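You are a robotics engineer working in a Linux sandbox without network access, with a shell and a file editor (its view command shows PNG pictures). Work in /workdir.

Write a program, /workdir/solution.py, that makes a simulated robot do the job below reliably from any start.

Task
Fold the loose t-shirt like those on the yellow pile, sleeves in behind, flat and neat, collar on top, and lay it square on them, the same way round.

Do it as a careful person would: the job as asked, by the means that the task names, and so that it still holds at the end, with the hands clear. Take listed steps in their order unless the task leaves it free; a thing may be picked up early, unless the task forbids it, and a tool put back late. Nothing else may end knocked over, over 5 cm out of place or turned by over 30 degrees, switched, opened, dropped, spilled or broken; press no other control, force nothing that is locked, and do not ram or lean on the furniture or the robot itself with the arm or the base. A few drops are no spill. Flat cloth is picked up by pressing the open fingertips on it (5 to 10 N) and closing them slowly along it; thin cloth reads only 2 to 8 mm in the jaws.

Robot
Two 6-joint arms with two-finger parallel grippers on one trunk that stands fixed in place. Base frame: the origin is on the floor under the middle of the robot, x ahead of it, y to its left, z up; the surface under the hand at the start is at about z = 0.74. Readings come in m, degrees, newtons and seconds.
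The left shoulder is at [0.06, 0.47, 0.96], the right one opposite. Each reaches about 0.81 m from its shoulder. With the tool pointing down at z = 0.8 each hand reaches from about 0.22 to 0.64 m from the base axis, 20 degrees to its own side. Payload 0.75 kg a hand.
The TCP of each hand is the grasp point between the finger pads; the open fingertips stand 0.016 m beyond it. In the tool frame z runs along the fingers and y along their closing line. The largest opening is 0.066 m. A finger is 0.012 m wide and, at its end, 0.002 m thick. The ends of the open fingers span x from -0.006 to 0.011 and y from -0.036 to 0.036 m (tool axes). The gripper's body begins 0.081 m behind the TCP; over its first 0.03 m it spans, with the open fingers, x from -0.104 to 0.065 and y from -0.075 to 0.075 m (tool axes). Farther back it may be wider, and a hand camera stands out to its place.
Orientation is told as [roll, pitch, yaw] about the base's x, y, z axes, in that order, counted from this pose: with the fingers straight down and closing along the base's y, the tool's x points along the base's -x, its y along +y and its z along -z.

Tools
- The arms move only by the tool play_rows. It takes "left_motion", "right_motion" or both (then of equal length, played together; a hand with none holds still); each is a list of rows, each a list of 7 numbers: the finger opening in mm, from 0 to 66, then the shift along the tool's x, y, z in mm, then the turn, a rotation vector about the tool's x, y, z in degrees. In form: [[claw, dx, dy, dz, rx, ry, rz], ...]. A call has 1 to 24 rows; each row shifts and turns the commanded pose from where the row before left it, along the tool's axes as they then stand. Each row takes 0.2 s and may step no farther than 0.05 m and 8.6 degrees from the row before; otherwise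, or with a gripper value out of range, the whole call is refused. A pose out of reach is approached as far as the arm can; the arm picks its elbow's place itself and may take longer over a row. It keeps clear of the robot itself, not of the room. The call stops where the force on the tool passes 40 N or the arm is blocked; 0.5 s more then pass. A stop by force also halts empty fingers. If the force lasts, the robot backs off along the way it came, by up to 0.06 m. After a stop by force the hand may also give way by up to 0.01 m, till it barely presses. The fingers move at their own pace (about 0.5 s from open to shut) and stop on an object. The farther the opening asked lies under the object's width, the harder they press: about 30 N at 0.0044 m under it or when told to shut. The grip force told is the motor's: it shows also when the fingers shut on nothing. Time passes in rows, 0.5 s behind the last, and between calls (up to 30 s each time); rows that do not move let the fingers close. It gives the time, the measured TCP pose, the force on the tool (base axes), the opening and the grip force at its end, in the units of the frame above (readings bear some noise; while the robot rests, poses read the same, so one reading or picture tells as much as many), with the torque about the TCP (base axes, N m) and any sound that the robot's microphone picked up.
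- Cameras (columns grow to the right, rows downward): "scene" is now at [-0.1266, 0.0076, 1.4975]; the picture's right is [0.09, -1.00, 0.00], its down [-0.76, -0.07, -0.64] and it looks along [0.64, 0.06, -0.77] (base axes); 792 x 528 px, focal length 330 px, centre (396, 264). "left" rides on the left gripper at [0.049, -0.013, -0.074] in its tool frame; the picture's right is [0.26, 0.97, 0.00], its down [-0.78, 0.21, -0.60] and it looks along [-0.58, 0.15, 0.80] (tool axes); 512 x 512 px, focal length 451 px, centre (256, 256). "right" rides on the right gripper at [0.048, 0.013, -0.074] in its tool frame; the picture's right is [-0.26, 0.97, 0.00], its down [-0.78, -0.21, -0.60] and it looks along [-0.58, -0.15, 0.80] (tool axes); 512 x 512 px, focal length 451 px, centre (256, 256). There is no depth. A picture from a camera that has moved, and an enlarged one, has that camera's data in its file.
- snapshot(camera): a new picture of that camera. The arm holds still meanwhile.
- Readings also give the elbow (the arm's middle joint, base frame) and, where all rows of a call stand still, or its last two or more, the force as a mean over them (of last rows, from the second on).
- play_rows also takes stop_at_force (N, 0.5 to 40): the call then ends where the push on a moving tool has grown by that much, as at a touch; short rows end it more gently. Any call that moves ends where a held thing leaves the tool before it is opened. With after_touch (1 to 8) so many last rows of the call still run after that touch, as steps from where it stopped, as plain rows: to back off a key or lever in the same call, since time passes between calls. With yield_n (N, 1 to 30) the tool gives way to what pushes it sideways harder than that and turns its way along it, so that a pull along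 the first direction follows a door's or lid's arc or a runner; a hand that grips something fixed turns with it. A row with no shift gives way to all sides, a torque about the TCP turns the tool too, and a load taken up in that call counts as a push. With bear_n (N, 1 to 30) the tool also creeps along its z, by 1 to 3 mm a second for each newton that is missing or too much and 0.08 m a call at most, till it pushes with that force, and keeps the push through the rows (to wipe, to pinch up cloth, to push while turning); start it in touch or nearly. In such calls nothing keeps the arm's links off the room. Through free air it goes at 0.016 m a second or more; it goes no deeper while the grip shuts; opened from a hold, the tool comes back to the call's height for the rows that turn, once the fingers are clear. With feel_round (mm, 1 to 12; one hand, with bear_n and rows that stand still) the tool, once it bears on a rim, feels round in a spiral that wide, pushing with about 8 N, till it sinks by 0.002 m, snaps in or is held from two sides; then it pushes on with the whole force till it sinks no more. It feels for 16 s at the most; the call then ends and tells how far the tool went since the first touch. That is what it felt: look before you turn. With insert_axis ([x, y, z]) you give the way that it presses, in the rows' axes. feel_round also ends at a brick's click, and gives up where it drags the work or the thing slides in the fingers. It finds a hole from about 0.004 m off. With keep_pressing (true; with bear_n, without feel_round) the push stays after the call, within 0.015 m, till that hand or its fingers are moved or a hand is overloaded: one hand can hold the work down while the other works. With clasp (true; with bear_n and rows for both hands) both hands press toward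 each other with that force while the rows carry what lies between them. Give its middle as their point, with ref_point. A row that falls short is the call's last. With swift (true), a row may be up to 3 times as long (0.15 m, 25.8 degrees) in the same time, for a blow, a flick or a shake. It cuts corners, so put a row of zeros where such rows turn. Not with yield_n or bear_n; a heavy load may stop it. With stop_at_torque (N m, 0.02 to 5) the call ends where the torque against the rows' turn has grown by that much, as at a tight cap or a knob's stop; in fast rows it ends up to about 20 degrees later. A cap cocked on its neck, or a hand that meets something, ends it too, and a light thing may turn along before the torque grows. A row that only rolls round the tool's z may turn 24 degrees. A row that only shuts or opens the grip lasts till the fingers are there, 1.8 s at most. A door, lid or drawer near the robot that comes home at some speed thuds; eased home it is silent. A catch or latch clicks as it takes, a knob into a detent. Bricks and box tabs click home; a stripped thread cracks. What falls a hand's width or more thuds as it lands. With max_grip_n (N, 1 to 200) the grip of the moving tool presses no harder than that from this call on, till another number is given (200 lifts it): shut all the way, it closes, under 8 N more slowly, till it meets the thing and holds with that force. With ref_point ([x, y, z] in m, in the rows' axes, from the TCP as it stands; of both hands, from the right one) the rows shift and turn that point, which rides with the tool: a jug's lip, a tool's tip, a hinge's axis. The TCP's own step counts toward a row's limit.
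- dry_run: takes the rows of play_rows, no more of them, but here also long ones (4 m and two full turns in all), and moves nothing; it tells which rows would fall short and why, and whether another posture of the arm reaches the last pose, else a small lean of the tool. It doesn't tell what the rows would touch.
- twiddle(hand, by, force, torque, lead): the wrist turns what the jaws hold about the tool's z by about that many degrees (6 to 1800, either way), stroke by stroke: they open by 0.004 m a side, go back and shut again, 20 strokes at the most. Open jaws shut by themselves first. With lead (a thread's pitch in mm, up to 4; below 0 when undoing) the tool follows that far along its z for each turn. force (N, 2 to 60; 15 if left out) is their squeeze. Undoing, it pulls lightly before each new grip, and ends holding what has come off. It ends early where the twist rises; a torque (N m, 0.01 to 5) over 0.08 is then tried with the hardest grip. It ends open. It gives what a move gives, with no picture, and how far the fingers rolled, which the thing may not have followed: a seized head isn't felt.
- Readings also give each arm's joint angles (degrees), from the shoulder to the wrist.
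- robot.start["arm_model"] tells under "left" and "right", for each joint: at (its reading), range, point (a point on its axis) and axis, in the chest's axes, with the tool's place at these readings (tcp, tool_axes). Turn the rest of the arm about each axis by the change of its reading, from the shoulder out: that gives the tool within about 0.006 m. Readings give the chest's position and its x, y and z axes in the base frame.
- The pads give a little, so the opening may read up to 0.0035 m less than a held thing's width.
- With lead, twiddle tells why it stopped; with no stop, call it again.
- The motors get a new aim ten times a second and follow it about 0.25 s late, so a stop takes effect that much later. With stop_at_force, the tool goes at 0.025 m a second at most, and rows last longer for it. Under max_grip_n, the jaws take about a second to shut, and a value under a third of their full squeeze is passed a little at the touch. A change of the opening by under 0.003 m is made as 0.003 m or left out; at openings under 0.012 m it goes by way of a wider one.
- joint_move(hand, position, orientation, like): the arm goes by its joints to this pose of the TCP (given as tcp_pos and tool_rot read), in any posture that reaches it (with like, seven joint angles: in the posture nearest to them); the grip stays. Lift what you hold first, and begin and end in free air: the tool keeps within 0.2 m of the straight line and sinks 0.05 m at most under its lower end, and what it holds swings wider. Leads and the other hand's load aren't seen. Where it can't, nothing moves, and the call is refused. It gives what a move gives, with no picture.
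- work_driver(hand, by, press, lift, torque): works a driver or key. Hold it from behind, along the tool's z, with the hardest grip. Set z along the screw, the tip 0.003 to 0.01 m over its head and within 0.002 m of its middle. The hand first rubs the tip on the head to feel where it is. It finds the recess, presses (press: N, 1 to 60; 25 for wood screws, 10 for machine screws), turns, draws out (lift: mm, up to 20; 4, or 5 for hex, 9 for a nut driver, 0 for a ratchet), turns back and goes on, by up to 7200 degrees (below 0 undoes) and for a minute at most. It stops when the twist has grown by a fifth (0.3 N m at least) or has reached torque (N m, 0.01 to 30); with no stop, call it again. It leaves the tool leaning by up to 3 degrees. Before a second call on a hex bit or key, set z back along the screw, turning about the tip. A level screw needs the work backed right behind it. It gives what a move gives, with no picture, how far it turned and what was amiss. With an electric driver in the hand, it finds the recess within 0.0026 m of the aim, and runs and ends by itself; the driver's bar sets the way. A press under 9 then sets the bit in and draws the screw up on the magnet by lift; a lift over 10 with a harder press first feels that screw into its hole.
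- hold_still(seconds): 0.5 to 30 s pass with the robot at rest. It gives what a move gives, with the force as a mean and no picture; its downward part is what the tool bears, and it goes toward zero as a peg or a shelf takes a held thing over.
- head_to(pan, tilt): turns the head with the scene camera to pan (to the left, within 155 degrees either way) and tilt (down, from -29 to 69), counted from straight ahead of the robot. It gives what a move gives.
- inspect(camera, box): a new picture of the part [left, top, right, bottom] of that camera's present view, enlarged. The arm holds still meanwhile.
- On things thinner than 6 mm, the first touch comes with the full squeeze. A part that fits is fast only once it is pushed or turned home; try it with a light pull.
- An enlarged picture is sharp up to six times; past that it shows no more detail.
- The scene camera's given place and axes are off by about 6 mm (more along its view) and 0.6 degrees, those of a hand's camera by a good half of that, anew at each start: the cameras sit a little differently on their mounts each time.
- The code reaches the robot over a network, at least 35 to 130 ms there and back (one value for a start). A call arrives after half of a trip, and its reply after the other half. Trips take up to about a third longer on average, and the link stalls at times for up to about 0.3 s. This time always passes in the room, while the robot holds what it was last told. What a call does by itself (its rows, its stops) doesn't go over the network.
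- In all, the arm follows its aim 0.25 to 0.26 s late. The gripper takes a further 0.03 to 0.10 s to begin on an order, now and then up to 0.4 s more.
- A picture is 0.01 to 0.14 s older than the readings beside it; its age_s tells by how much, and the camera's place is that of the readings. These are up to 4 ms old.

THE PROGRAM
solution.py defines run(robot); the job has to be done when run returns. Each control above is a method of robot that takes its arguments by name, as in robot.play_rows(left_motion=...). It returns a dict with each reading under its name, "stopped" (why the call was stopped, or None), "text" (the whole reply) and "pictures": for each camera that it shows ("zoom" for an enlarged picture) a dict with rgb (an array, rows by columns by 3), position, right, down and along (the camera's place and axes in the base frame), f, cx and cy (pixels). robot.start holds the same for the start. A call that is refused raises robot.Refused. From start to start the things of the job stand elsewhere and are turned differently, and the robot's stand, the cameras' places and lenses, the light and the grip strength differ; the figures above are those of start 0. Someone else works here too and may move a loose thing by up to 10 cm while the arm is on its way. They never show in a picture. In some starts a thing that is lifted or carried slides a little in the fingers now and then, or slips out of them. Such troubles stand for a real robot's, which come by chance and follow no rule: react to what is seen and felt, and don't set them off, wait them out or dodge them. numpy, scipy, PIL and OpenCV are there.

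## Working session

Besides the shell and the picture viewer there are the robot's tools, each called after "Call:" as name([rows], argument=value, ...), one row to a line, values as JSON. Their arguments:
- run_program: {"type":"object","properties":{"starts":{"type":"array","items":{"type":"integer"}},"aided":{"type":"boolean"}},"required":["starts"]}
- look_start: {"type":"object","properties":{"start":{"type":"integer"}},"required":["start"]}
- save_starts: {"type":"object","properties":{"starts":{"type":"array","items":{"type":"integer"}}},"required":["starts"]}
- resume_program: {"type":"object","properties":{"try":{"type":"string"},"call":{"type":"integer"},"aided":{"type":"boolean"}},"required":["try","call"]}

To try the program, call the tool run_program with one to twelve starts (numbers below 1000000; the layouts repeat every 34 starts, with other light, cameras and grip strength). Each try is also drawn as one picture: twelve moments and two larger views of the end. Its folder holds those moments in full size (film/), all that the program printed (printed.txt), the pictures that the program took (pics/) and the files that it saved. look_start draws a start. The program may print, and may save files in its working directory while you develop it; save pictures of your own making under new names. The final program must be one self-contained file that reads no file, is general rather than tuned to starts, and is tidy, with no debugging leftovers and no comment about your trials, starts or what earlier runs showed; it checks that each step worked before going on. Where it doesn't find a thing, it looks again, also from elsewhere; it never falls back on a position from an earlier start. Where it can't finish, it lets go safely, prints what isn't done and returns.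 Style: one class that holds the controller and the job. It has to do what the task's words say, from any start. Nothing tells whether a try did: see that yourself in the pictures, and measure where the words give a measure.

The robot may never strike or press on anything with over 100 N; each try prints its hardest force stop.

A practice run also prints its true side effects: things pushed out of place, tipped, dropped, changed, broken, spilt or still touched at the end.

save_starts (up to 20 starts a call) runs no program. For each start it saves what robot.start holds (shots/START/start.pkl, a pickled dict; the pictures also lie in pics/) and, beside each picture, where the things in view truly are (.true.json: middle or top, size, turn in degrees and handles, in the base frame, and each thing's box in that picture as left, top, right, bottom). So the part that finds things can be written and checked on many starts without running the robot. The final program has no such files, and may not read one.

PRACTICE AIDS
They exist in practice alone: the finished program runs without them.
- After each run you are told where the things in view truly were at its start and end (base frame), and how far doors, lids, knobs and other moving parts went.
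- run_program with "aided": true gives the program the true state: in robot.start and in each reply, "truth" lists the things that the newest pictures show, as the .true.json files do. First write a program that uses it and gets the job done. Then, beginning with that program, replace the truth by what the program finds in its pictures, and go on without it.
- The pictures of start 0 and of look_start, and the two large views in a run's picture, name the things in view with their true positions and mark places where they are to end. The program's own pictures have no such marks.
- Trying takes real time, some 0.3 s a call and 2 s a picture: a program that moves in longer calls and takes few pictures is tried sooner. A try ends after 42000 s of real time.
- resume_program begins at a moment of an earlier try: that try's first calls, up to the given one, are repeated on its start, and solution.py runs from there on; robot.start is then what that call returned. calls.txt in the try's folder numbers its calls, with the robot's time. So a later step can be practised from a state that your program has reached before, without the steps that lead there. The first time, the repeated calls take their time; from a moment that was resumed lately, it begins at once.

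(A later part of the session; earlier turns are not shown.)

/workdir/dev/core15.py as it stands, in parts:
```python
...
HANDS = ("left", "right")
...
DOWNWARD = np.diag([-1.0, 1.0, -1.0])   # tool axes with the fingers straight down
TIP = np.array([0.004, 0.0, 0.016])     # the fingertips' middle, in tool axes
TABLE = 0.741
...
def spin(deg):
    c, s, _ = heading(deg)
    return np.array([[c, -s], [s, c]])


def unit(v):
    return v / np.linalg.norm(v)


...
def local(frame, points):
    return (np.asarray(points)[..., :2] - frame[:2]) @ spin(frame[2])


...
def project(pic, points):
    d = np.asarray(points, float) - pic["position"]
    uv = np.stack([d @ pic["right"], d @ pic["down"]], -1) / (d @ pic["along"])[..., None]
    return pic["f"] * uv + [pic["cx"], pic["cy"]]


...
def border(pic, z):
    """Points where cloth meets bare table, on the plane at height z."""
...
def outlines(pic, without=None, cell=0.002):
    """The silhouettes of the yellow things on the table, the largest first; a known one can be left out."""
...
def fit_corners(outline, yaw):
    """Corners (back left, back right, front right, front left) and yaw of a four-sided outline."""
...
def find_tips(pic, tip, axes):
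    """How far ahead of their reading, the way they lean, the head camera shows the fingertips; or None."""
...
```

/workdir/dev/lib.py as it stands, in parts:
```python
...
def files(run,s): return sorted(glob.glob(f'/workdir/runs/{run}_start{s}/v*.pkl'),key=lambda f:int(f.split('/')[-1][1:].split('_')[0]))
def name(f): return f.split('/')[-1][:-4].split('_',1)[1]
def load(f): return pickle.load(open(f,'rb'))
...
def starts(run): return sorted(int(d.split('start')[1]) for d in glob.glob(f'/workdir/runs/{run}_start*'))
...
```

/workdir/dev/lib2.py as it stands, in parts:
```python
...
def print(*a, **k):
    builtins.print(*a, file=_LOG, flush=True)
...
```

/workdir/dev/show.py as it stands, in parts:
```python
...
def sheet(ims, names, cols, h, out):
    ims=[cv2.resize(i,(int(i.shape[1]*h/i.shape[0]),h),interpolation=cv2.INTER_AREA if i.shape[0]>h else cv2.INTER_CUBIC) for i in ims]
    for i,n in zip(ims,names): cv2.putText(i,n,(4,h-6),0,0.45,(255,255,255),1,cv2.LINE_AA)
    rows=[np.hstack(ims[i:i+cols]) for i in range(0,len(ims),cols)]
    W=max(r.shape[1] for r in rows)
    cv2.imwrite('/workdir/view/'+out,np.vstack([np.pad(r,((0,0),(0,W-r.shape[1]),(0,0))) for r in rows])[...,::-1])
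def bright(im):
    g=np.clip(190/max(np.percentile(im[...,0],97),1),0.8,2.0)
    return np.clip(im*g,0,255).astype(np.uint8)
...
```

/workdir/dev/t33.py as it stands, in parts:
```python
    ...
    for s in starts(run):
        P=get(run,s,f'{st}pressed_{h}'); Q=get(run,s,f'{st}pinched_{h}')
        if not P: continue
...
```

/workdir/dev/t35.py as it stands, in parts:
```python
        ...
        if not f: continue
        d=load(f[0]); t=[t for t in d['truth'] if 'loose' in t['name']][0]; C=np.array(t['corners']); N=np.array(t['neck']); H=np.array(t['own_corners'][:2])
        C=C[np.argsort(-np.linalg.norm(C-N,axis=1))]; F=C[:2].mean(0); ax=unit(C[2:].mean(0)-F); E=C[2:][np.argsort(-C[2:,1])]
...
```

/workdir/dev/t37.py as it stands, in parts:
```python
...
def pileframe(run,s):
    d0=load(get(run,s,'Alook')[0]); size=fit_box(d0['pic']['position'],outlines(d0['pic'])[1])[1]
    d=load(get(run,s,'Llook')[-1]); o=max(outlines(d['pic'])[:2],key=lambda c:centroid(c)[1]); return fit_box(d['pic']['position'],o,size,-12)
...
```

View /workdir/view/a.png

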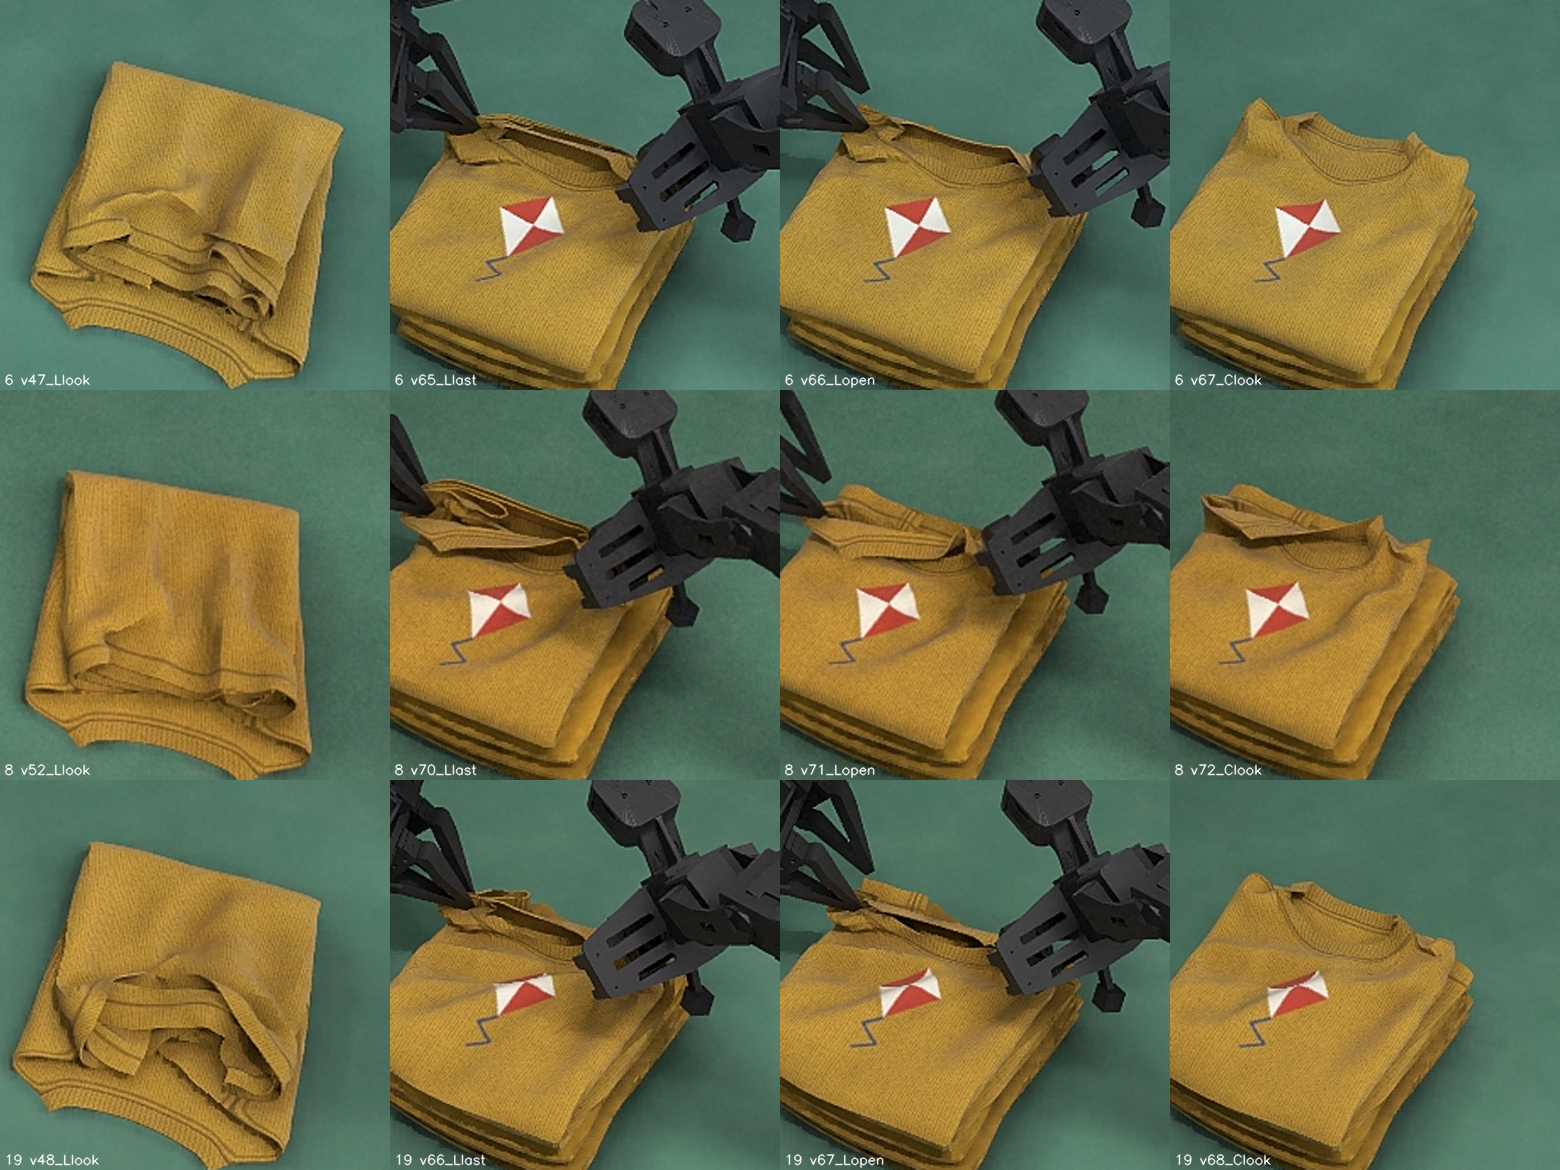

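```bash
cd /workdir/dev; cat > t40.py <<'E'
from t37 import *
def rect2(pic,fr,z,c=.0008):
    u,v=np.meshgrid(np.arange(.15,-.15,-c),np.arange(.15,-.15,-c),indexing='ij'); P=np.stack([u,v],-1)@spin(fr[2]).T+fr[:2]
    uv=project(pic,np.dstack([P,np.full_like(u,z)])).astype(np.float32); im=bright(cv2.remap(pic['rgb'],uv[...,0],uv[...,1],cv2.INTER_LINEAR)).copy()
    f=lambda a:int((.15-a)/c)
    cv2.rectangle(im,(f(.0945),f(.1145)),(f(-.0945),f(-.1145)),(0,0,255),1); return im
if __name__=='__main__':
  run=sys.argv[1]; ims=[];names=[]
  for s in map(int,sys.argv[2].split(',')):
    fr,size=pileframe(run,s); top=TABLE+size[2]
    for a in sys.argv[3:]:
        n,i,z=a.split(':')
        try: ims.append(rect2(load(get(run,s,n)[int(i)])['pic'],fr,top+float(z)))
        except IndexError: ims.append(np.zeros((9,9,3),np.uint8))
        names.append(f'{s} {n}{i}')
  sheet(ims,names,4,375,'a.png')
E
python3 t40.py 016 0,6,10,13,15,16 Llook:-1:-.008 Clook:0:.014
```

```text
(no output)
```

View /workdir/view/a.png

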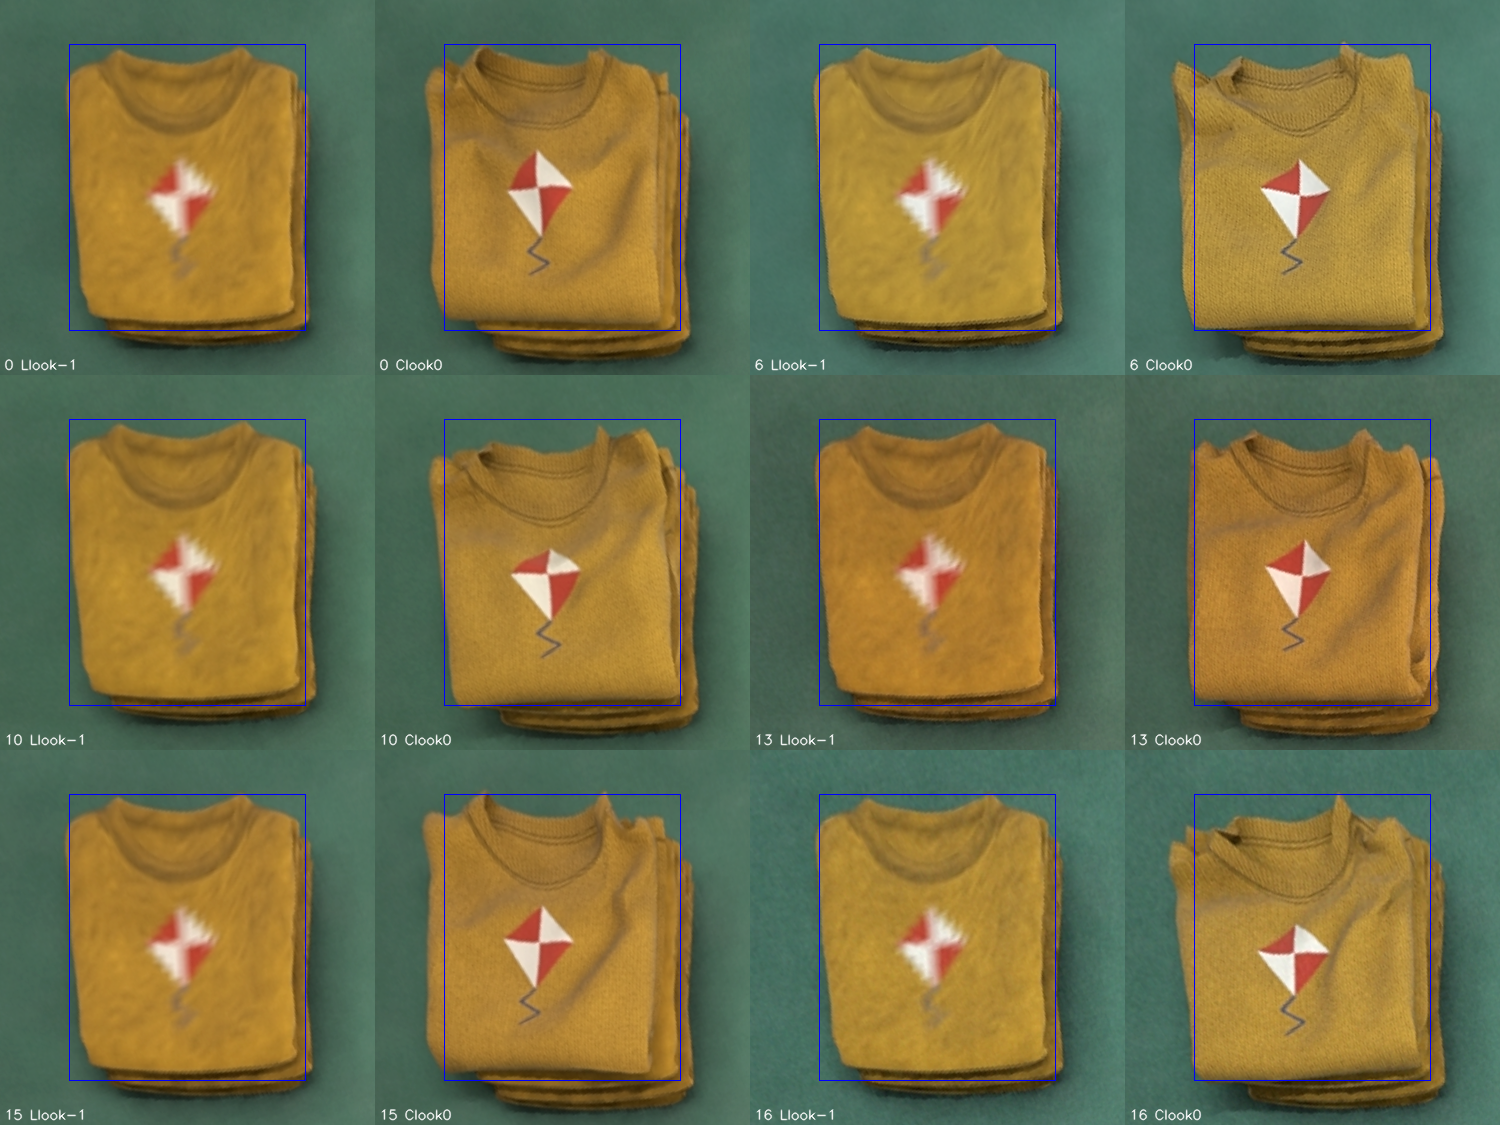

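```bash
cd /workdir/runs; for s in 0 3 4 6 7 8 9 10 13 15 16 19; do echo -n "$s: "; ls 016_start$s | grep -E "pinched" | sed 's/v[0-9]*_//; s/pinched_//; s/.pkl//' | sort | uniq -c | awk '$1>1{printf "%s x%s  ", $2,$1}'; echo -n " slides: "; for st in A B H L P; do echo -n "$st$(ls 016_start$s | grep -c ${st}look) "; done; echo; done; sed -n '/step fold_in_half/,/step lay_on/p' 016_start4/log.txt | grep -v "truth\|piles" | cut -c1-170; cd ../dev; python3 t25.py 016 4 H 2>&1 | tail -3; cat t25.py
```

```text
0:  slides: A3 B3 H3 L4 P4 
3:  slides: A3 B3 H3 L3 P5 
4: Bleft x3  Bright x2   slides: A4 B5 H3 L4 P4 
6:  slides: A3 B3 H3 L3 P5 
7:  slides: A4 B3 H3 L3 P4 
8:  slides: A3 B3 H3 L4 P4 
9:  slides: A3 B3 H3 L4 P5 
10:  slides: A3 B3 H3 L4 P4 
13: Hleft x2   slides: A4 B3 H3 L3 P5 
15:  slides: A3 B3 H3 L4 P4 
16:  slides: A3 B3 H3 L3 P3 
19:  slides: A3 B3 H3 L3 P5 
#### step fold_in_half
  #87 n=2 l:[0.278 0.489 1.04 ] e=[-2 -1 -5] F=[ 0 -1 -2] g=38.6 r:[ 0.301 -0.299  1.031] e=[ 1  1 -4] F=[4 3 1] g=38.0 
== v47 Hlook call=88 t=129 real=2762
pile [  0.435   0.474 -22.886] [0.194 0.168 0.061]
folded [ 0.375  0.037 86.144] [-215.7   84.  -209.5  -84.   214.   -86.7  211.3   86.7]
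bring [-0.131  0.031 86.144]
  #89 n=19 l:[0.372 0.112 0.781] e=[3 2 5] F=[-1  1  2] g=29.6 r:[ 0.354 -0.12   0.783] e=[0 1 7] F=[-2 -3  2] g=29.0 
== v48 Hhover call=90 t=134 real=2779
moved 0 1020
  #91 n=21 l:[0.578 0.004 0.783] e=[ -5   4 -33] F=[-1  1 -2] g=29.6 r:[ 0.334 -0.007  0.794] e=[ -1  -7 -22] F=[ 0 -1 -3] g=29.0 
  #92 n=16 l:[0.281 0.488 1.043] e=[ 1 -2 -2] F=[3 0 1] g=38.6 r:[ 0.301 -0.298  1.031] e=[ 1  2 -4] F=[5 4 2] g=38.0 
== v49 Hlook call=93 t=143 real=2981
pile [  0.435   0.474 -22.848] [0.194 0.168 0.061]
folded [0.502 0.012 1.459] [-216.4   80.  -215.5  -80.   212.2  -84.4  219.7   84.4]
bring [-0.004  0.006  1.459]
  #94 n=13 l:[0.283 0.068 0.772] e=[-1  2  5] F=[-2  2  2] g=35.6 r:[ 0.288 -0.066  0.774] e=[0 0 7] F=[-1 -3  3] g=35.0 
== v50 Hhover call=95 t=146 real=2989
moved 2 967
aim left 39 [-2.  1.] [-12.8   0.8] 1.0
tips left -0.01599999999999998 [-12.248 -19.318   0.   ]
aim right 65 [18.2 -3. ] [  7.9 -14.9] 1.0
tips right 0.022000000000000054 [  7.99  -18.803   0.   ]
  #98 n=5 l:[0.286 0.05  0.747] e=[ 6 -1 10] F=[-5 12 17] g=36.0 r:[ 0.308 -0.072  0.752] e=[ 4  4 14] F=[ -5 -14  18] g=35.9 
  #101 n=8 l:[0.286 0.047 0.748] e=[ 6 -5 10] F=[1 1 8] g=3.8 r:[ 0.308 -0.071  0.753] e=[ 4  6 10] F=[0 0 6] g=3.2 
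  #104 n=10 l:[0.301 0.054 0.926] e=[ -2   1 -15] F=[ 0 -1 -3] g=3.6 r:[ 0.322 -0.078  0.93 ] e=[ -4  -1 -11] F=[-1  2 -3] g=3.2 
== v57 Hheld call=105 t=159 real=3338
drawn 0.22770713421446784 (np.float64(-0.09872679518786737), np.float64(0.14124181822526924), np.float64(0.008483611417976968))
  #106 n=14 l:[0.535 0.066 0.783] e=[-4 -1  2] F=[-7  3  2] g=3.6 r:[ 0.558 -0.059  0.785] e=[-4  3  4] F=[-9 -4  1] g=3.2 
== v58 Hheld call=107 t=162 real=3439
length (np.float64(-0.10430563741041791), np.float64(0.13639388815425244), np.float64(0.009068253726906145)) 0.24554745563568714
  #108 n=2 l:[0.556 0.065 0.782] e=[-3 -3  1] F=[-9  4  1] g=3.6 r:[ 0.579 -0.057  0.785] e=[-3  4  4] F=[-12  -6   2] g=3.2 
== v59 Hheld call=109 t=164 real=3492
length (np.float64(-0.08773578003107624), np.float64(0.144325358560203), np.float64(0.010446485325091563)) 0.22897759825634548
  #110 n=6 l:[0.575 0.069 0.834] e=[ -5   1 -27] F=[-2  0 -2] g=31.6 r:[ 0.597 -0.062  0.832] e=[ -7  -1 -29] F=[-1 -1 -3] g=32.2 
  #111 n=13 l:[0.283 0.488 1.042] e=[ 3 -2 -3] F=[5 0 2] g=37.6 r:[ 0.3   -0.299  1.033] e=[ 0  1 -2] F=[3 1 0] g=38.2 
== v60 Hlook call=112 t=169 real=3657
pile [  0.435   0.474 -22.702] [0.194 0.168 0.061]
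folded [0.525 0.021 2.856] [-108.    84.1 -116.4  -84.   111.   -85.2  113.3   85.2]
#### step lay_on_pile
"""t25.py RUN starts stage [idx]: hand-camera crops about the fingertips, pressed and pinched"""
import sys; from show import *; from lib import *; from core import *
run,st=sys.argv[1],sys.argv[3]; idx=int(sys.argv[4]) if len(sys.argv)>4 else 0; ims=[];names=[]
for s in sys.argv[2].split(','):
    for h in HANDS:
        for n in ('pressed','pinched'):
            fs=get(run,int(s),f'{st}{n}_{h}')
            if len(fs)<=max(idx,0): ims.append(np.zeros((50,50,3),np.uint8)); names.append(''); continue
            d=load(fs[idx]); p=d['pic']; r=d['read']
            ax=Rotation.from_euler("xyz",r[h+"_tool_rot"],degrees=True).as_matrix()@DOWNWARD
            u,v=project(p,r[h+'_tcp_pos']+ax@TIP).astype(int); R=170
            im=np.pad(p['rgb'],((R,R),(R,R),(0,0)))[v-20:v+2*R-20,u:u+2*R]
            ims.append(bright(im)); names.append(f"{s} {h[0]} {n} {1000*r[h+'_finger_gap']:.1f}")
sheet(ims,names,int(sys.argv[5]) if len(sys.argv)>5 else 4,int(sys.argv[6]) if len(sys.argv)>6 else 330,'a.png')
```

```bash
cd /workdir/runs; sed -n '/step fold_second/,/step fold_in_half/p' 016_start4/log.txt | grep -v "truth\|piles" | cut -c1-170; grep -h "^tips" 016_start*/log.txt | awk '{printf "%s:%d ", substr($2,1,1), 1000*$3} NR%4==0{print ""}' | head -14; cd ../dev; python3 rows.py 016 390 4 Bhover:1 Bhover:-1 Blook:-1 Hhover:-1@0.3,0,0.76,0.14 Bpressed_left:0 Bpinched_left:0 Bpressed_left:1 Bpinched_left:1 Bpressed_left:2 Bpinched_left:2 Hlook:-1@0.15 Llook:-1@0.15 4
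```

```text
#### step fold_second_side
  #33 n=2 l:[0.28  0.487 1.043] e=[ 0 -3 -2] F=[ 3 -1  1] g=36.5 r:[ 0.301 -0.299  1.031] e=[ 1  1 -4] F=[6 2 2] g=37.8 
== v17 Blook call=34 t=47 real=682
pile [  0.435   0.474 -22.853] [0.194 0.168 0.061]
track [0.004 0.002] -3.0 1.0
bring [ 0.175 -0.023  3.36 ]
  #35 n=11 l:[0.481 0.191 0.774] e=[-1  0  5] F=[-5  3  2] g=30.6 r:[ 0.511 -0.134  0.773] e=[ 0 -1  4] F=[-8 -7  1] g=28.9 
== v18 Bhover call=36 t=50 real=689
moved 2 1178
  #37 n=14 l:[0.326 0.226 0.799] e=[ -4   3 -10] F=[-1  1 -3] g=30.3 r:[ 0.337 -0.123  0.795] e=[ -4  -5 -14] F=[ 0 -1 -2] g=31.2 
  #38 n=10 l:[0.278 0.489 1.037] e=[-2 -1 -8] F=[ 2  0 -4] g=36.3 r:[ 0.302 -0.298  1.03 ] e=[ 2  2 -5] F=[4 3 1] g=37.2 
== v19 Blook call=39 t=56 real=791
pile [  0.435   0.474 -22.694] [0.194 0.168 0.061]
track [0.004 0.001] 0.0 1.0
bring [0.004 0.001 0.   ]
  #40 n=14 l:[0.593 0.16  0.763] e=[0 2 2] F=[-5  2  1] g=36.3 r:[ 0.499 -0.168  0.767] e=[-1  1  6] F=[-4 -2  2] g=37.2 
== v20 Bhover call=41 t=60 real=802
moved 0 1457
aim left 57 [-6.2  0.3] [-11.  -1.] 1.0
aim right 69 [ 0.  -3.3] [-10.5 -14.9] 1.0
  #44 n=5 l:[0.587 0.162 0.74 ] e=[4 0 7] F=[ 2 -1  3] g=36.3 r:[ 0.5   -0.171  0.745] e=[ 4  5 12] F=[0 0 8] g=37.2 
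  #47 n=8 l:[0.587 0.157 0.741] e=[ 5 -5 12] F=[-3  1  8] g=0.0 r:[ 0.499 -0.17   0.745] e=[3 6 9] F=[0 1 7] g=2.0 
  #50 n=3 l:[0.585 0.157 0.762] e=[-2 -2  1] F=[-4  2  1] g=38.0 
== v27 Bheld call=51 t=77 real=1366
aim left 72 [12.  -2.9] [ 1.  -3.8] 1.0
  #53 n=5 l:[0.597 0.154 0.74 ] e=[ 2 -4  6] F=[ 1 -1  2] g=38.0 
  #55 n=8 l:[0.599 0.151 0.741] e=[ 4 -7 15] F=[-5  2 10] g=0.0 
  #57 n=3 l:[0.596 0.155 0.756] e=[-3 -1 -5] F=[ 5 -3  0] g=38.0 
== v31 Bheld call=58 t=88 real=1782
aim left 67 [13.  -2.6] [14.  -6.5] 0.97
SETBACK the fingers get no hold of the cloth
  #60 n=6 l:[0.593 0.155 0.815] e=[ -6  -1 -26] F=[-2  0 -2] g=38.0 r:[ 0.489 -0.178  0.795] e=[ -7  -3 -20] F=[-2 -1 -3] g=25.9 
  #61 n=13 l:[0.283 0.486 1.043] e=[ 3 -4 -2] F=[4 0 2] g=38.0 r:[ 0.303 -0.301  1.032] e=[ 3 -1 -3] F=[5 4 2] g=38.0 
== v33 Blook call=62 t=93 real=1892
pile [  0.435   0.474 -22.727] [0.194 0.168 0.061]
track [ 0.003 -0.001] 2.2 0.98
bring [ 0.019 -0.002 -2.25 ]
  #63 n=10 l:[0.365 0.214 0.773] e=[1 1 4] F=[-3  3  1] g=29.0 r:[ 0.361 -0.112  0.774] e=[-1  0  5] F=[-4 -5  2] g=28.9 
== v34 Bhover call=64 t=97 real=1902
moved 0 1128
  #65 n=10 l:[0.328 0.226 0.798] e=[ -1   3 -11] F=[ 0  2 -3] g=29.0 r:[ 0.337 -0.122  0.796] e=[ -3  -4 -13] F=[ 1  0 -3] g=28.9 
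  #66 n=10 l:[0.279 0.492 1.037] e=[-1  2 -8] F=[ 0  0 -3] g=38.0 r:[ 0.301 -0.297  1.029] e=[ 1  3 -6] F=[5 2 2] g=38.0 
== v35 Blook call=67 t=102 real=1974
pile [  0.435   0.474 -22.7  ] [0.194 0.168 0.061]
track [0.004 0.   ] -0.4 1.0
bring [ 0.006 -0.002  0.36 ]
  #68 n=13 l:[0.591 0.162 0.768] e=[4 0 7] F=[ 3 -1  1] g=38.0 r:[ 0.494 -0.164  0.768] e=[0 5 7] F=[ 0 -1  2] g=38.0 
== v36 Bhover call=69 t=106 real=1984
moved 0 1389
aim left 65 [0.24 0.76] [-10.8  -0.2] 1.0
aim right 67 [0.14 3.  ] [-10.4 -11.9] 1.0
  #72 n=5 l:[0.587 0.165 0.741] e=[4 0 7] F=[ 5  0 11] g=37.4 r:[ 0.494 -0.163  0.745] e=[ 4  5 13] F=[2 1 6] g=38.0 
  #75 n=8 l:[0.588 0.161 0.74 ] e=[ 6 -4 11] F=[ 4 -1 11] g=2.0 r:[ 0.493 -0.162  0.745] e=[3 6 9] F=[1 2 8] g=3.1 
  #78 n=14 l:[0.369 0.158 0.784] e=[ 3 -2  8] F=[1 0 2] g=1.6 r:[ 0.409 -0.164  0.757] e=[-1 -1 -8] F=[ 6  4 -2] g=3.0 
== v43 Bheld call=79 t=120 real=2581
rest 388 [17.5 -9. ] -2.7 136 0.34
excess [12.8 11.3]
  #80 n=3 l:[0.347 0.161 0.772] e=[ 4  1 -4] F=[ 3 -3 -2] g=1.6 r:[ 0.39  -0.163  0.755] e=[  0  -1 -10] F=[ 6  5 -2] g=3.0 
== v44 Bheld call=81 t=121 real=2649
rest 384 [14. -9.] -3.8 139 0.34
excess [ 7.8 -4.2]
  #82 n=2 l:[0.332 0.162 0.769] e=[ 3  2 -7] F=[ 3 -4 -2] g=1.6 r:[ 0.39  -0.164  0.755] e=[  0  -1 -10] F=[ 6  5 -3] g=3.0 
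== v45 Bheld call=83 t=122 real=2690
rest 351 [13.7 -8.5] -3.8 141 0.34
excess [ 1.  -4.6]
  #84 n=6 l:[0.321 0.163 0.846] e=[  0   4 -10] F=[ 0  1 -2] g=25.6 r:[ 0.378 -0.167  0.83 ] e=[ -4  -4 -15] F=[ 0 -2 -3] g=26.0 
  #85 n=12 l:[0.277 0.489 1.039] e=[-3 -1 -6] F=[-2 -1 -3] g=38.6 r:[ 0.302 -0.299  1.031] e=[ 2  1 -4] F=[4 4 2] g=38.0 
== v46 Blook call=86 t=128 real=2758
pile [  0.435   0.474 -22.863] [0.194 0.168 0.061]
widest 0.12316101327518661
#### step fold_in_half
l:-3 r:-2 l:-7 r:-5 
l:-2 r:-3 l:-12 r:-12 
l:0 r:14 l:9 l:-2 
r:-2 l:7 r:1 l:-2 
r:1 l:3 r:0 l:-7 
r:-9 l:-2 r:12 l:-14 
r:0 l:1 r:0 l:-1 
r:-11 l:-15 r:22 l:-19 
r:7 l:-8 r:3 l:-6 
r:-6 l:0 r:0 l:-6 
r:-11 l:-7 r:12 l:-8 
r:6 l:11 r:-2 l:3 
r:-6 
```

View /workdir/view/a.png

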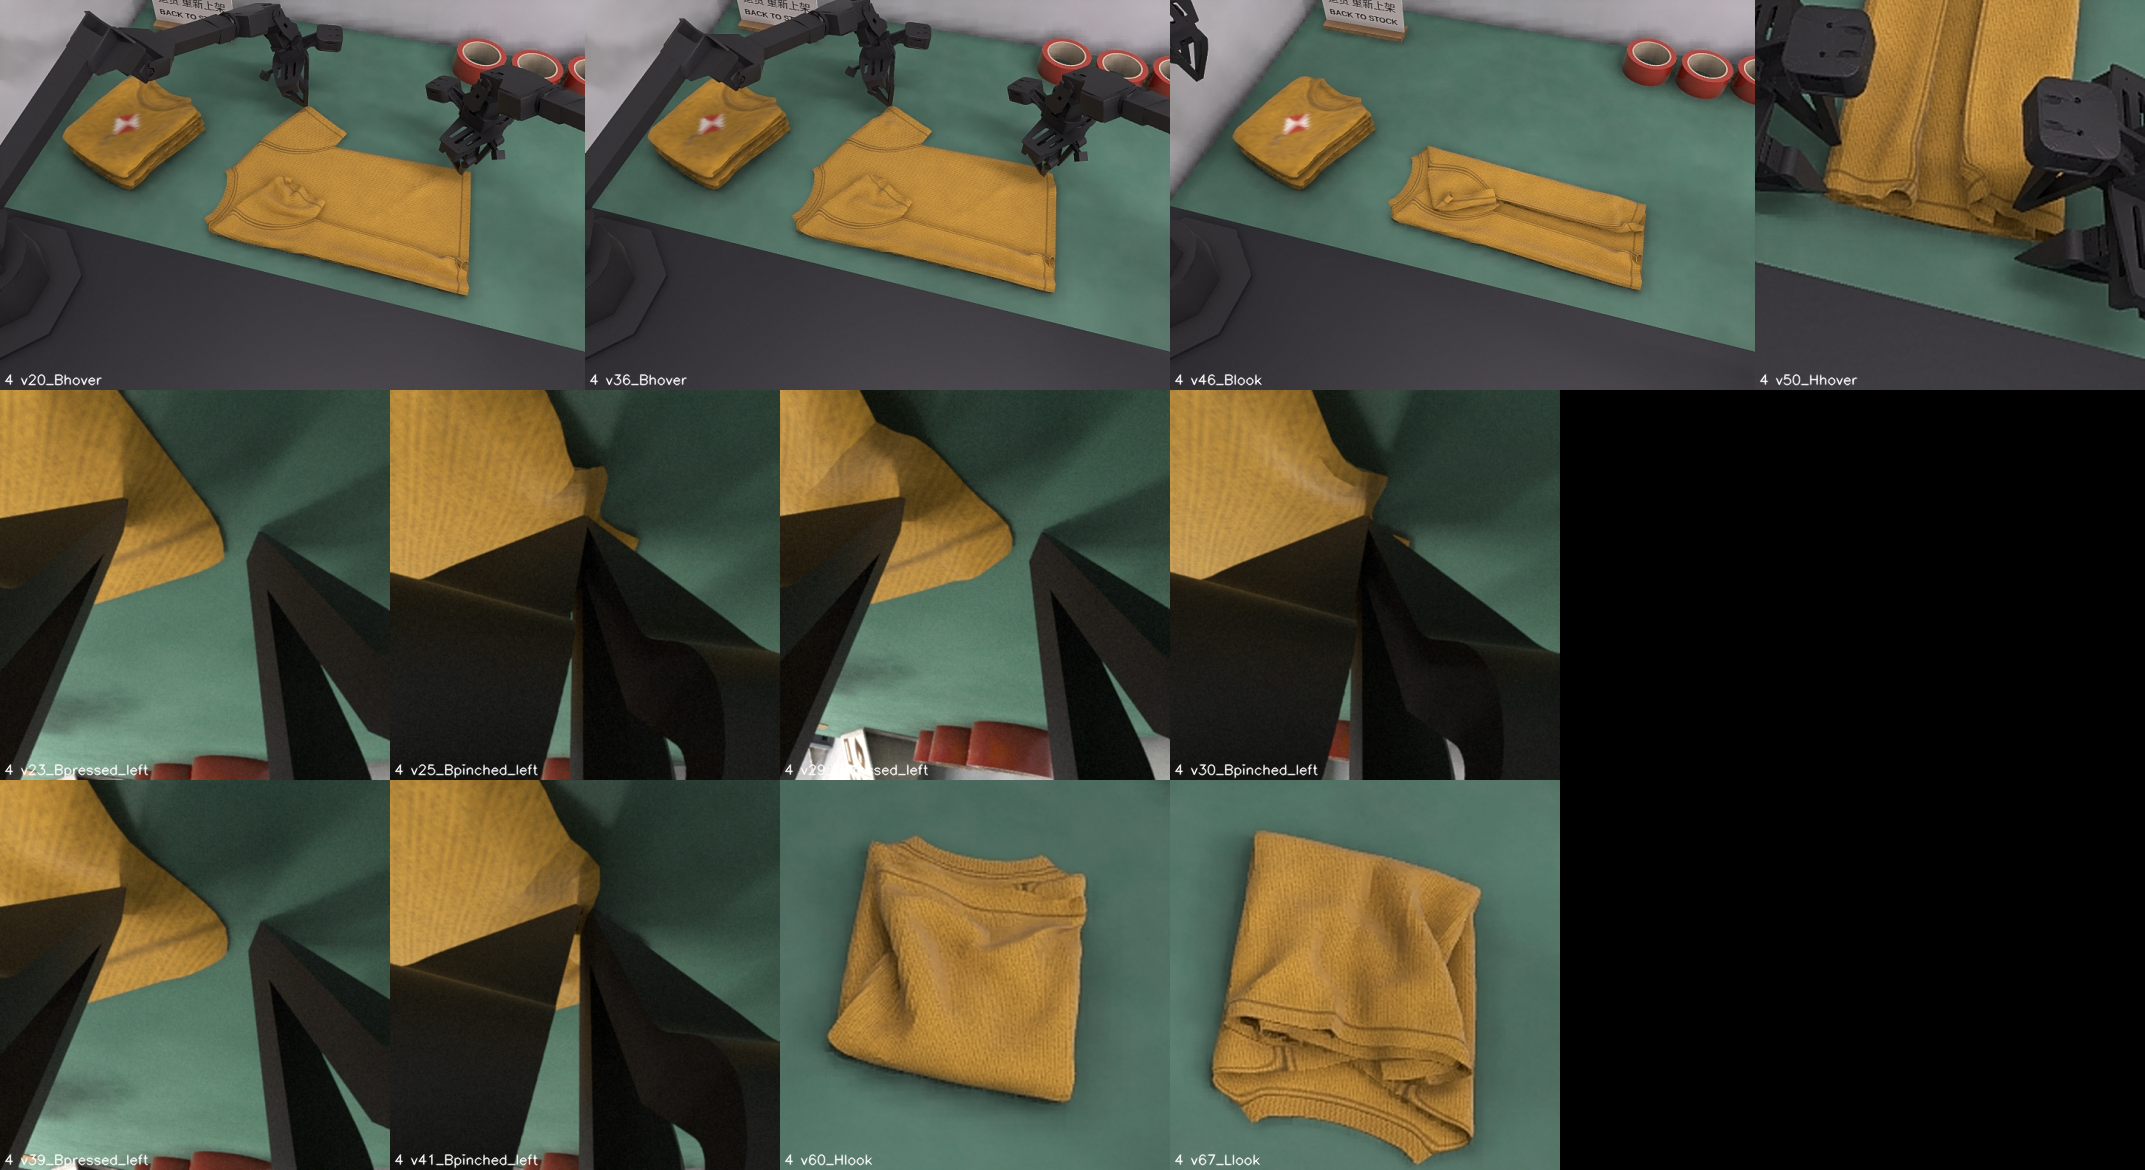

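```bash
cd /workdir/dev; cat > t41.py <<'E'
"""hem's lateral offset after the half fold, and what the head camera shows of the tips"""
from show import *; from lib import *; from core import *
np.set_printoptions(precision=0,suppress=True,linewidth=250)
def pose(r,h):
    ax=Rotation.from_euler("xyz",r[h+"_tool_rot"],degrees=True).as_matrix()@DOWNWARD
    return r[h+'_tcp_pos']+ax@TIP,ax
ims=[];names=[]
for run in sys.argv[1:]:
  for s in starts(run):
    fs=files(run,s); k=fs.index(get(run,s,'Hpinched_left')[-1]); d0=load([f for f in fs[:k] if name(f)=='Hlook'][-1]); c,yaw=fit_corners(d0['outline'] if 0 else outlines(d0['pic'])[0],0); fr=np.r_[c.mean(0),yaw]
    o=[run,s]
    for n,i in (('Hhover',-1),('Hheld',-1)):
        d=load(get(run,s,n)[i]); P=[pose(d['read'],h) for h in HANDS]; e=[find_tips(d['pic'],*p) for p in P]
        T=[local(fr,p[0]+(0 if x is None else x-.003)*unit(p[1][:,2]*[1,1,0]))[1] for p,x in zip(P,e)]
        o+=['|',*[None if x is None else round(1000*x) for x in e],'read',1000*np.array([local(fr,p[0])[1] for p in P]),'seen',1000*np.array(T)]
    u,v=local(fr,border(load([f for f in fs[k:] if name(f)=='Hheld'][0])['pic'],TABLE+.004)).T; end=u[(abs(v)<.07)&(u<.24)].max()
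    aside=np.mean([np.median(v[(abs(q*v-.09)<.04)&(abs(end-u-.07)<.035)]) for q in (1,-1)])
    t0=[t for t in d0['truth'] if 'loose' in t['name']][0]; C0=local(fr,np.array(t0['corners'])); C0=C0[np.argsort(C0[:,0])]
    h0=local(fr,np.array(t0['own_corners'][:2]))[:,1].mean()-C0[:2,1].mean(); n0=local(fr,np.array(t0['neck']))[1]-C0[2:,1].mean()
    d=load(get(run,s,'Hlook')[-1]); t=[t for t in d['truth'] if 'loose' in t['name']][0]
    off=(local(fr,np.array(t['own_corners'][:2]))[:,1].mean()-h0)-(local(fr,np.array(t['neck']))[1]-n0)
    o+=['aside',round(1000*aside),'seen off',round(1000*(np.mean(T)-aside)),'TRUE off',round(1000*off)]; print(*o)
    if run==sys.argv[-1]:
        for n in ('Hheld','Hlook'):
            p=load(get(run,s,n)[-1])['pic']; im,dots=top(p,.38,.68,-.15,.15,.755); ims.append(bright(im)); names.append(f'{s} {round(1000*off)}')
sheet(ims,names,6,260,'a.png')
E
python3 t41.py 015 016 | sed 's/\. */ /g; s/  */ /g'
```

```text
015 0 | -4 0 read [ 72 -66 ] seen [ 79 -69 ] | -1 -1 read [ 58 -58 ] seen [ 62 -62 ] aside 2 seen off -2 TRUE off 4
015 1 | 17 -13 read [ 79 -46 ] seen [ 65 -62 ] | 15 -14 read [ 82 -45 ] seen [ 70 -62 ] aside 4 seen off 0 TRUE off 0
015 2 | -5 4 read [ 54 -73 ] seen [ 62 -72 ] | -14 7 read [ 47 -71 ] seen [ 64 -67 ] aside -8 seen off 6 TRUE off 9
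015 3 | 1 -1 read [ 70 -60 ] seen [ 72 -64 ] | 3 -4 read [ 56 -62 ] seen [ 56 -69 ] aside -5 seen off -2 TRUE off 5
015 4 | -12 19 read [ 66 -80 ] seen [ 81 -64 ] | -12 16 read [ 50 -80 ] seen [ 65 -67 ] aside 0 seen off -1 TRUE off -2
015 5 | -16 0 read [ 61 -77 ] seen [ 80 -80 ] | -13 2 read [ 34 -70 ] seen [ 49 -71 ] aside -10 seen off 0 TRUE off 4
015 8 | -8 12 read [ 50 -83 ] seen [ 61 -74 ] | -14 10 read [ 49 -78 ] seen [ 66 -71 ] aside -5 seen off 3 TRUE off 8
015 9 | None 6 read [ 64 -68 ] seen [ 64 -65 ] | -4 -2 read [ 65 -65 ] seen [ 72 -70 ] aside 0 seen off 0 TRUE off 3
015 12 | 6 -9 read [ 73 -62 ] seen [ 70 -74 ] | 4 -5 read [ 62 -59 ] seen [ 61 -67 ] aside -7 seen off 4 TRUE off 4
015 14 | 8 -12 read [ 71 -62 ] seen [ 66 -77 ] | 8 -3 read [ 62 -53 ] seen [ 57 -59 ] aside -6 seen off 5 TRUE off 13
015 16 | 3 -4 read [ 58 -63 ] seen [ 58 -70 ] | -3 -3 read [ 60 -57 ] seen [ 66 -63 ] aside -3 seen off 4 TRUE off 0
015 19 | -2 13 read [ 50 -72 ] seen [ 55 -62 ] | -10 10 read [ 61 -72 ] seen [ 74 -65 ] aside 0 seen off 5 TRUE off -1
016 0 | -4 -3 read [ 70 -66 ] seen [ 77 -72 ] | -1 -2 read [ 52 -57 ] seen [ 56 -62 ] aside -2 seen off -1 TRUE off -1
016 3 | 1 -1 read [ 71 -56 ] seen [ 73 -60 ] | 3 -6 read [ 55 -62 ] seen [ 55 -71 ] aside -5 seen off -3 TRUE off -4
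016 4 | -16 22 read [ 62 -72 ] seen [ 81 -53 ] | -16 15 read [ 52 -71 ] seen [ 71 -59 ] aside 9 seen off -3 TRUE off 8
016 6 | -9 3 read [ 67 -66 ] seen [ 79 -66 ] | -5 1 read [ 47 -67 ] seen [ 55 -69 ] aside -4 seen off -3 TRUE off -7
016 7 | 0 -1 read [ 64 -63 ] seen [ 67 -67 ] | 0 -12 read [ 64 -55 ] seen [ 67 -70 ] aside 4 seen off -6 TRUE off 5
016 8 | -8 12 read [ 51 -82 ] seen [ 62 -73 ] | -14 11 read [ 46 -77 ] seen [ 63 -69 ] aside -7 seen off 4 TRUE off 8
016 9 | 11 -3 read [ 65 -64 ] seen [ 57 -70 ] | -4 -4 read [ 67 -58 ] seen [ 74 -65 ] aside -2 seen off 7 TRUE off 8
016 10 | -3 -4 read [ 64 -65 ] seen [ 70 -72 ] | -6 -3 read [ 54 -61 ] seen [ 63 -67 ] aside -5 seen off 3 TRUE off 10
016 13 | None 14 read [ 70 -68 ] seen [ 70 -57 ] | -6 2 read [ 71 -71 ] seen [ 80 -72 ] aside 1 seen off 3 TRUE off 10
016 15 | 7 1 read [ 71 -55 ] seen [ 67 -57 ] | 1 0 read [ 71 -56 ] seen [ 73 -58 ] aside 4 seen off 3 TRUE off 4
016 16 | 3 -1 read [ 59 -61 ] seen [ 59 -65 ] | -2 -1 read [ 53 -66 ] seen [ 58 -70 ] aside -10 seen off 4 TRUE off -2
016 19 | -3 12 read [ 52 -70 ] seen [ 58 -61 ] | -12 7 read [ 57 -69 ] seen [ 72 -65 ] aside -1 seen off 4 TRUE off 9
```

View /workdir/view/a.png

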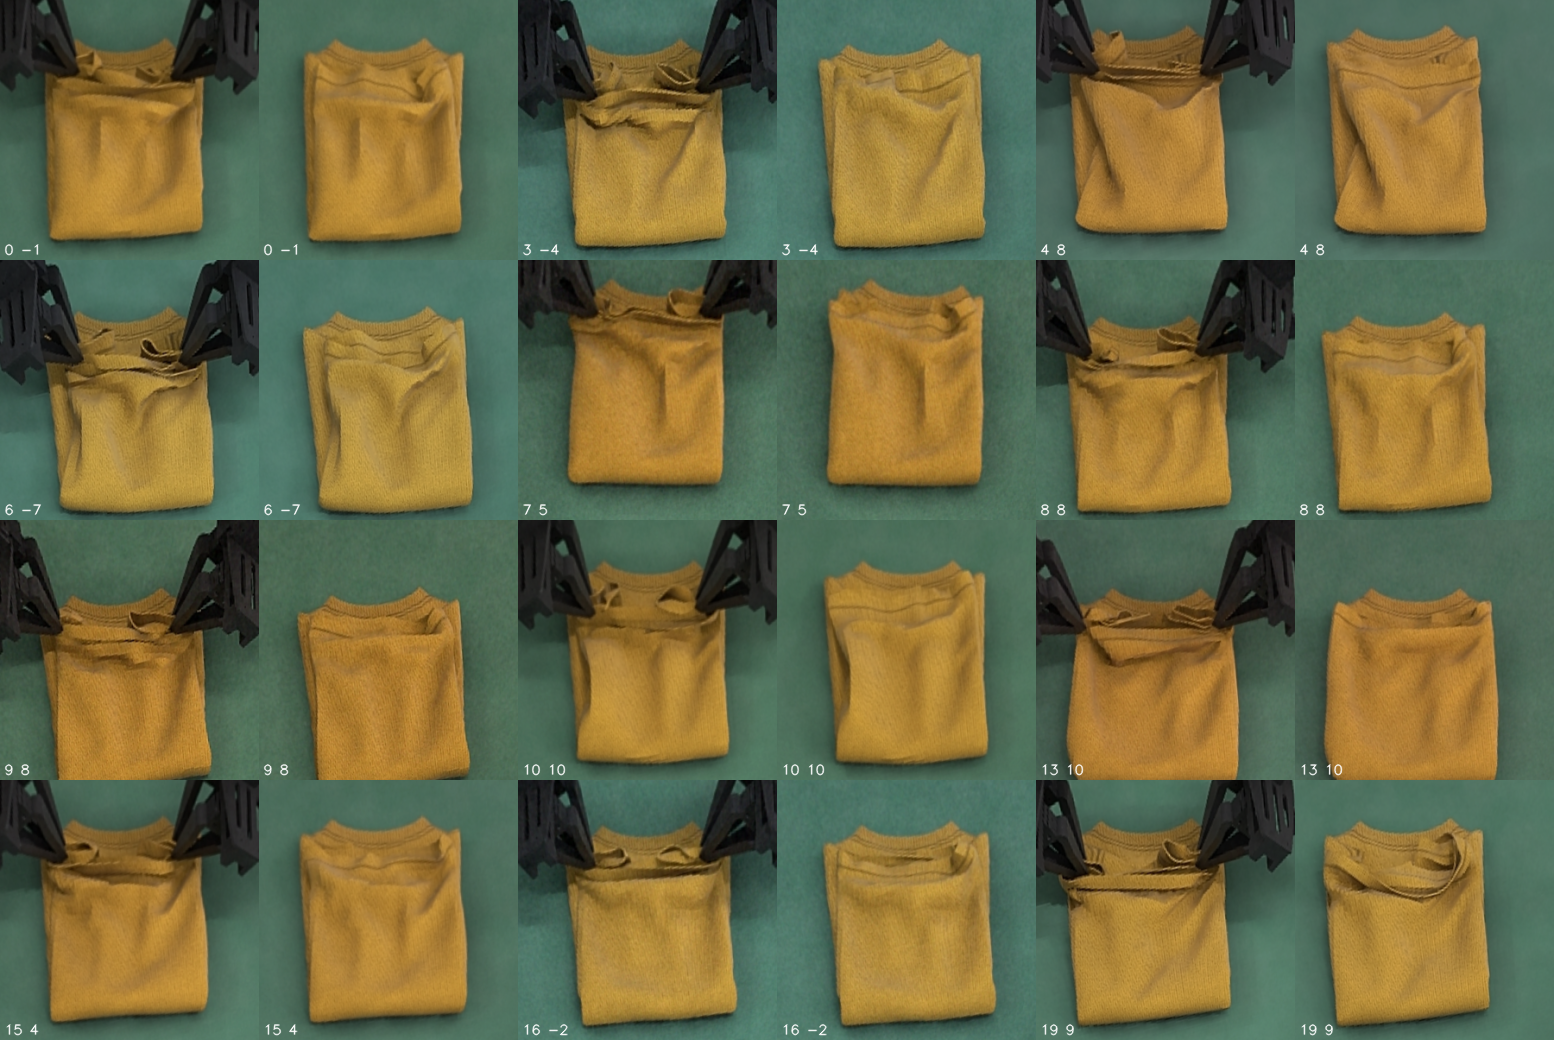

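```bash
cd /workdir/dev; python3 rows.py 016 300 4,6,13 Hpressed_left Hpressed_right Hpinched_left:-1 Hpinched_right:-1 Hheld:0@0.33,0,0.85,0.17 Lpressed_left Lpressed_right Lheld:0@0.16 Lhang:0@0.16 Llast:0@0.43,0.17,0.82,0.15 5
```

```text
(no output)
```

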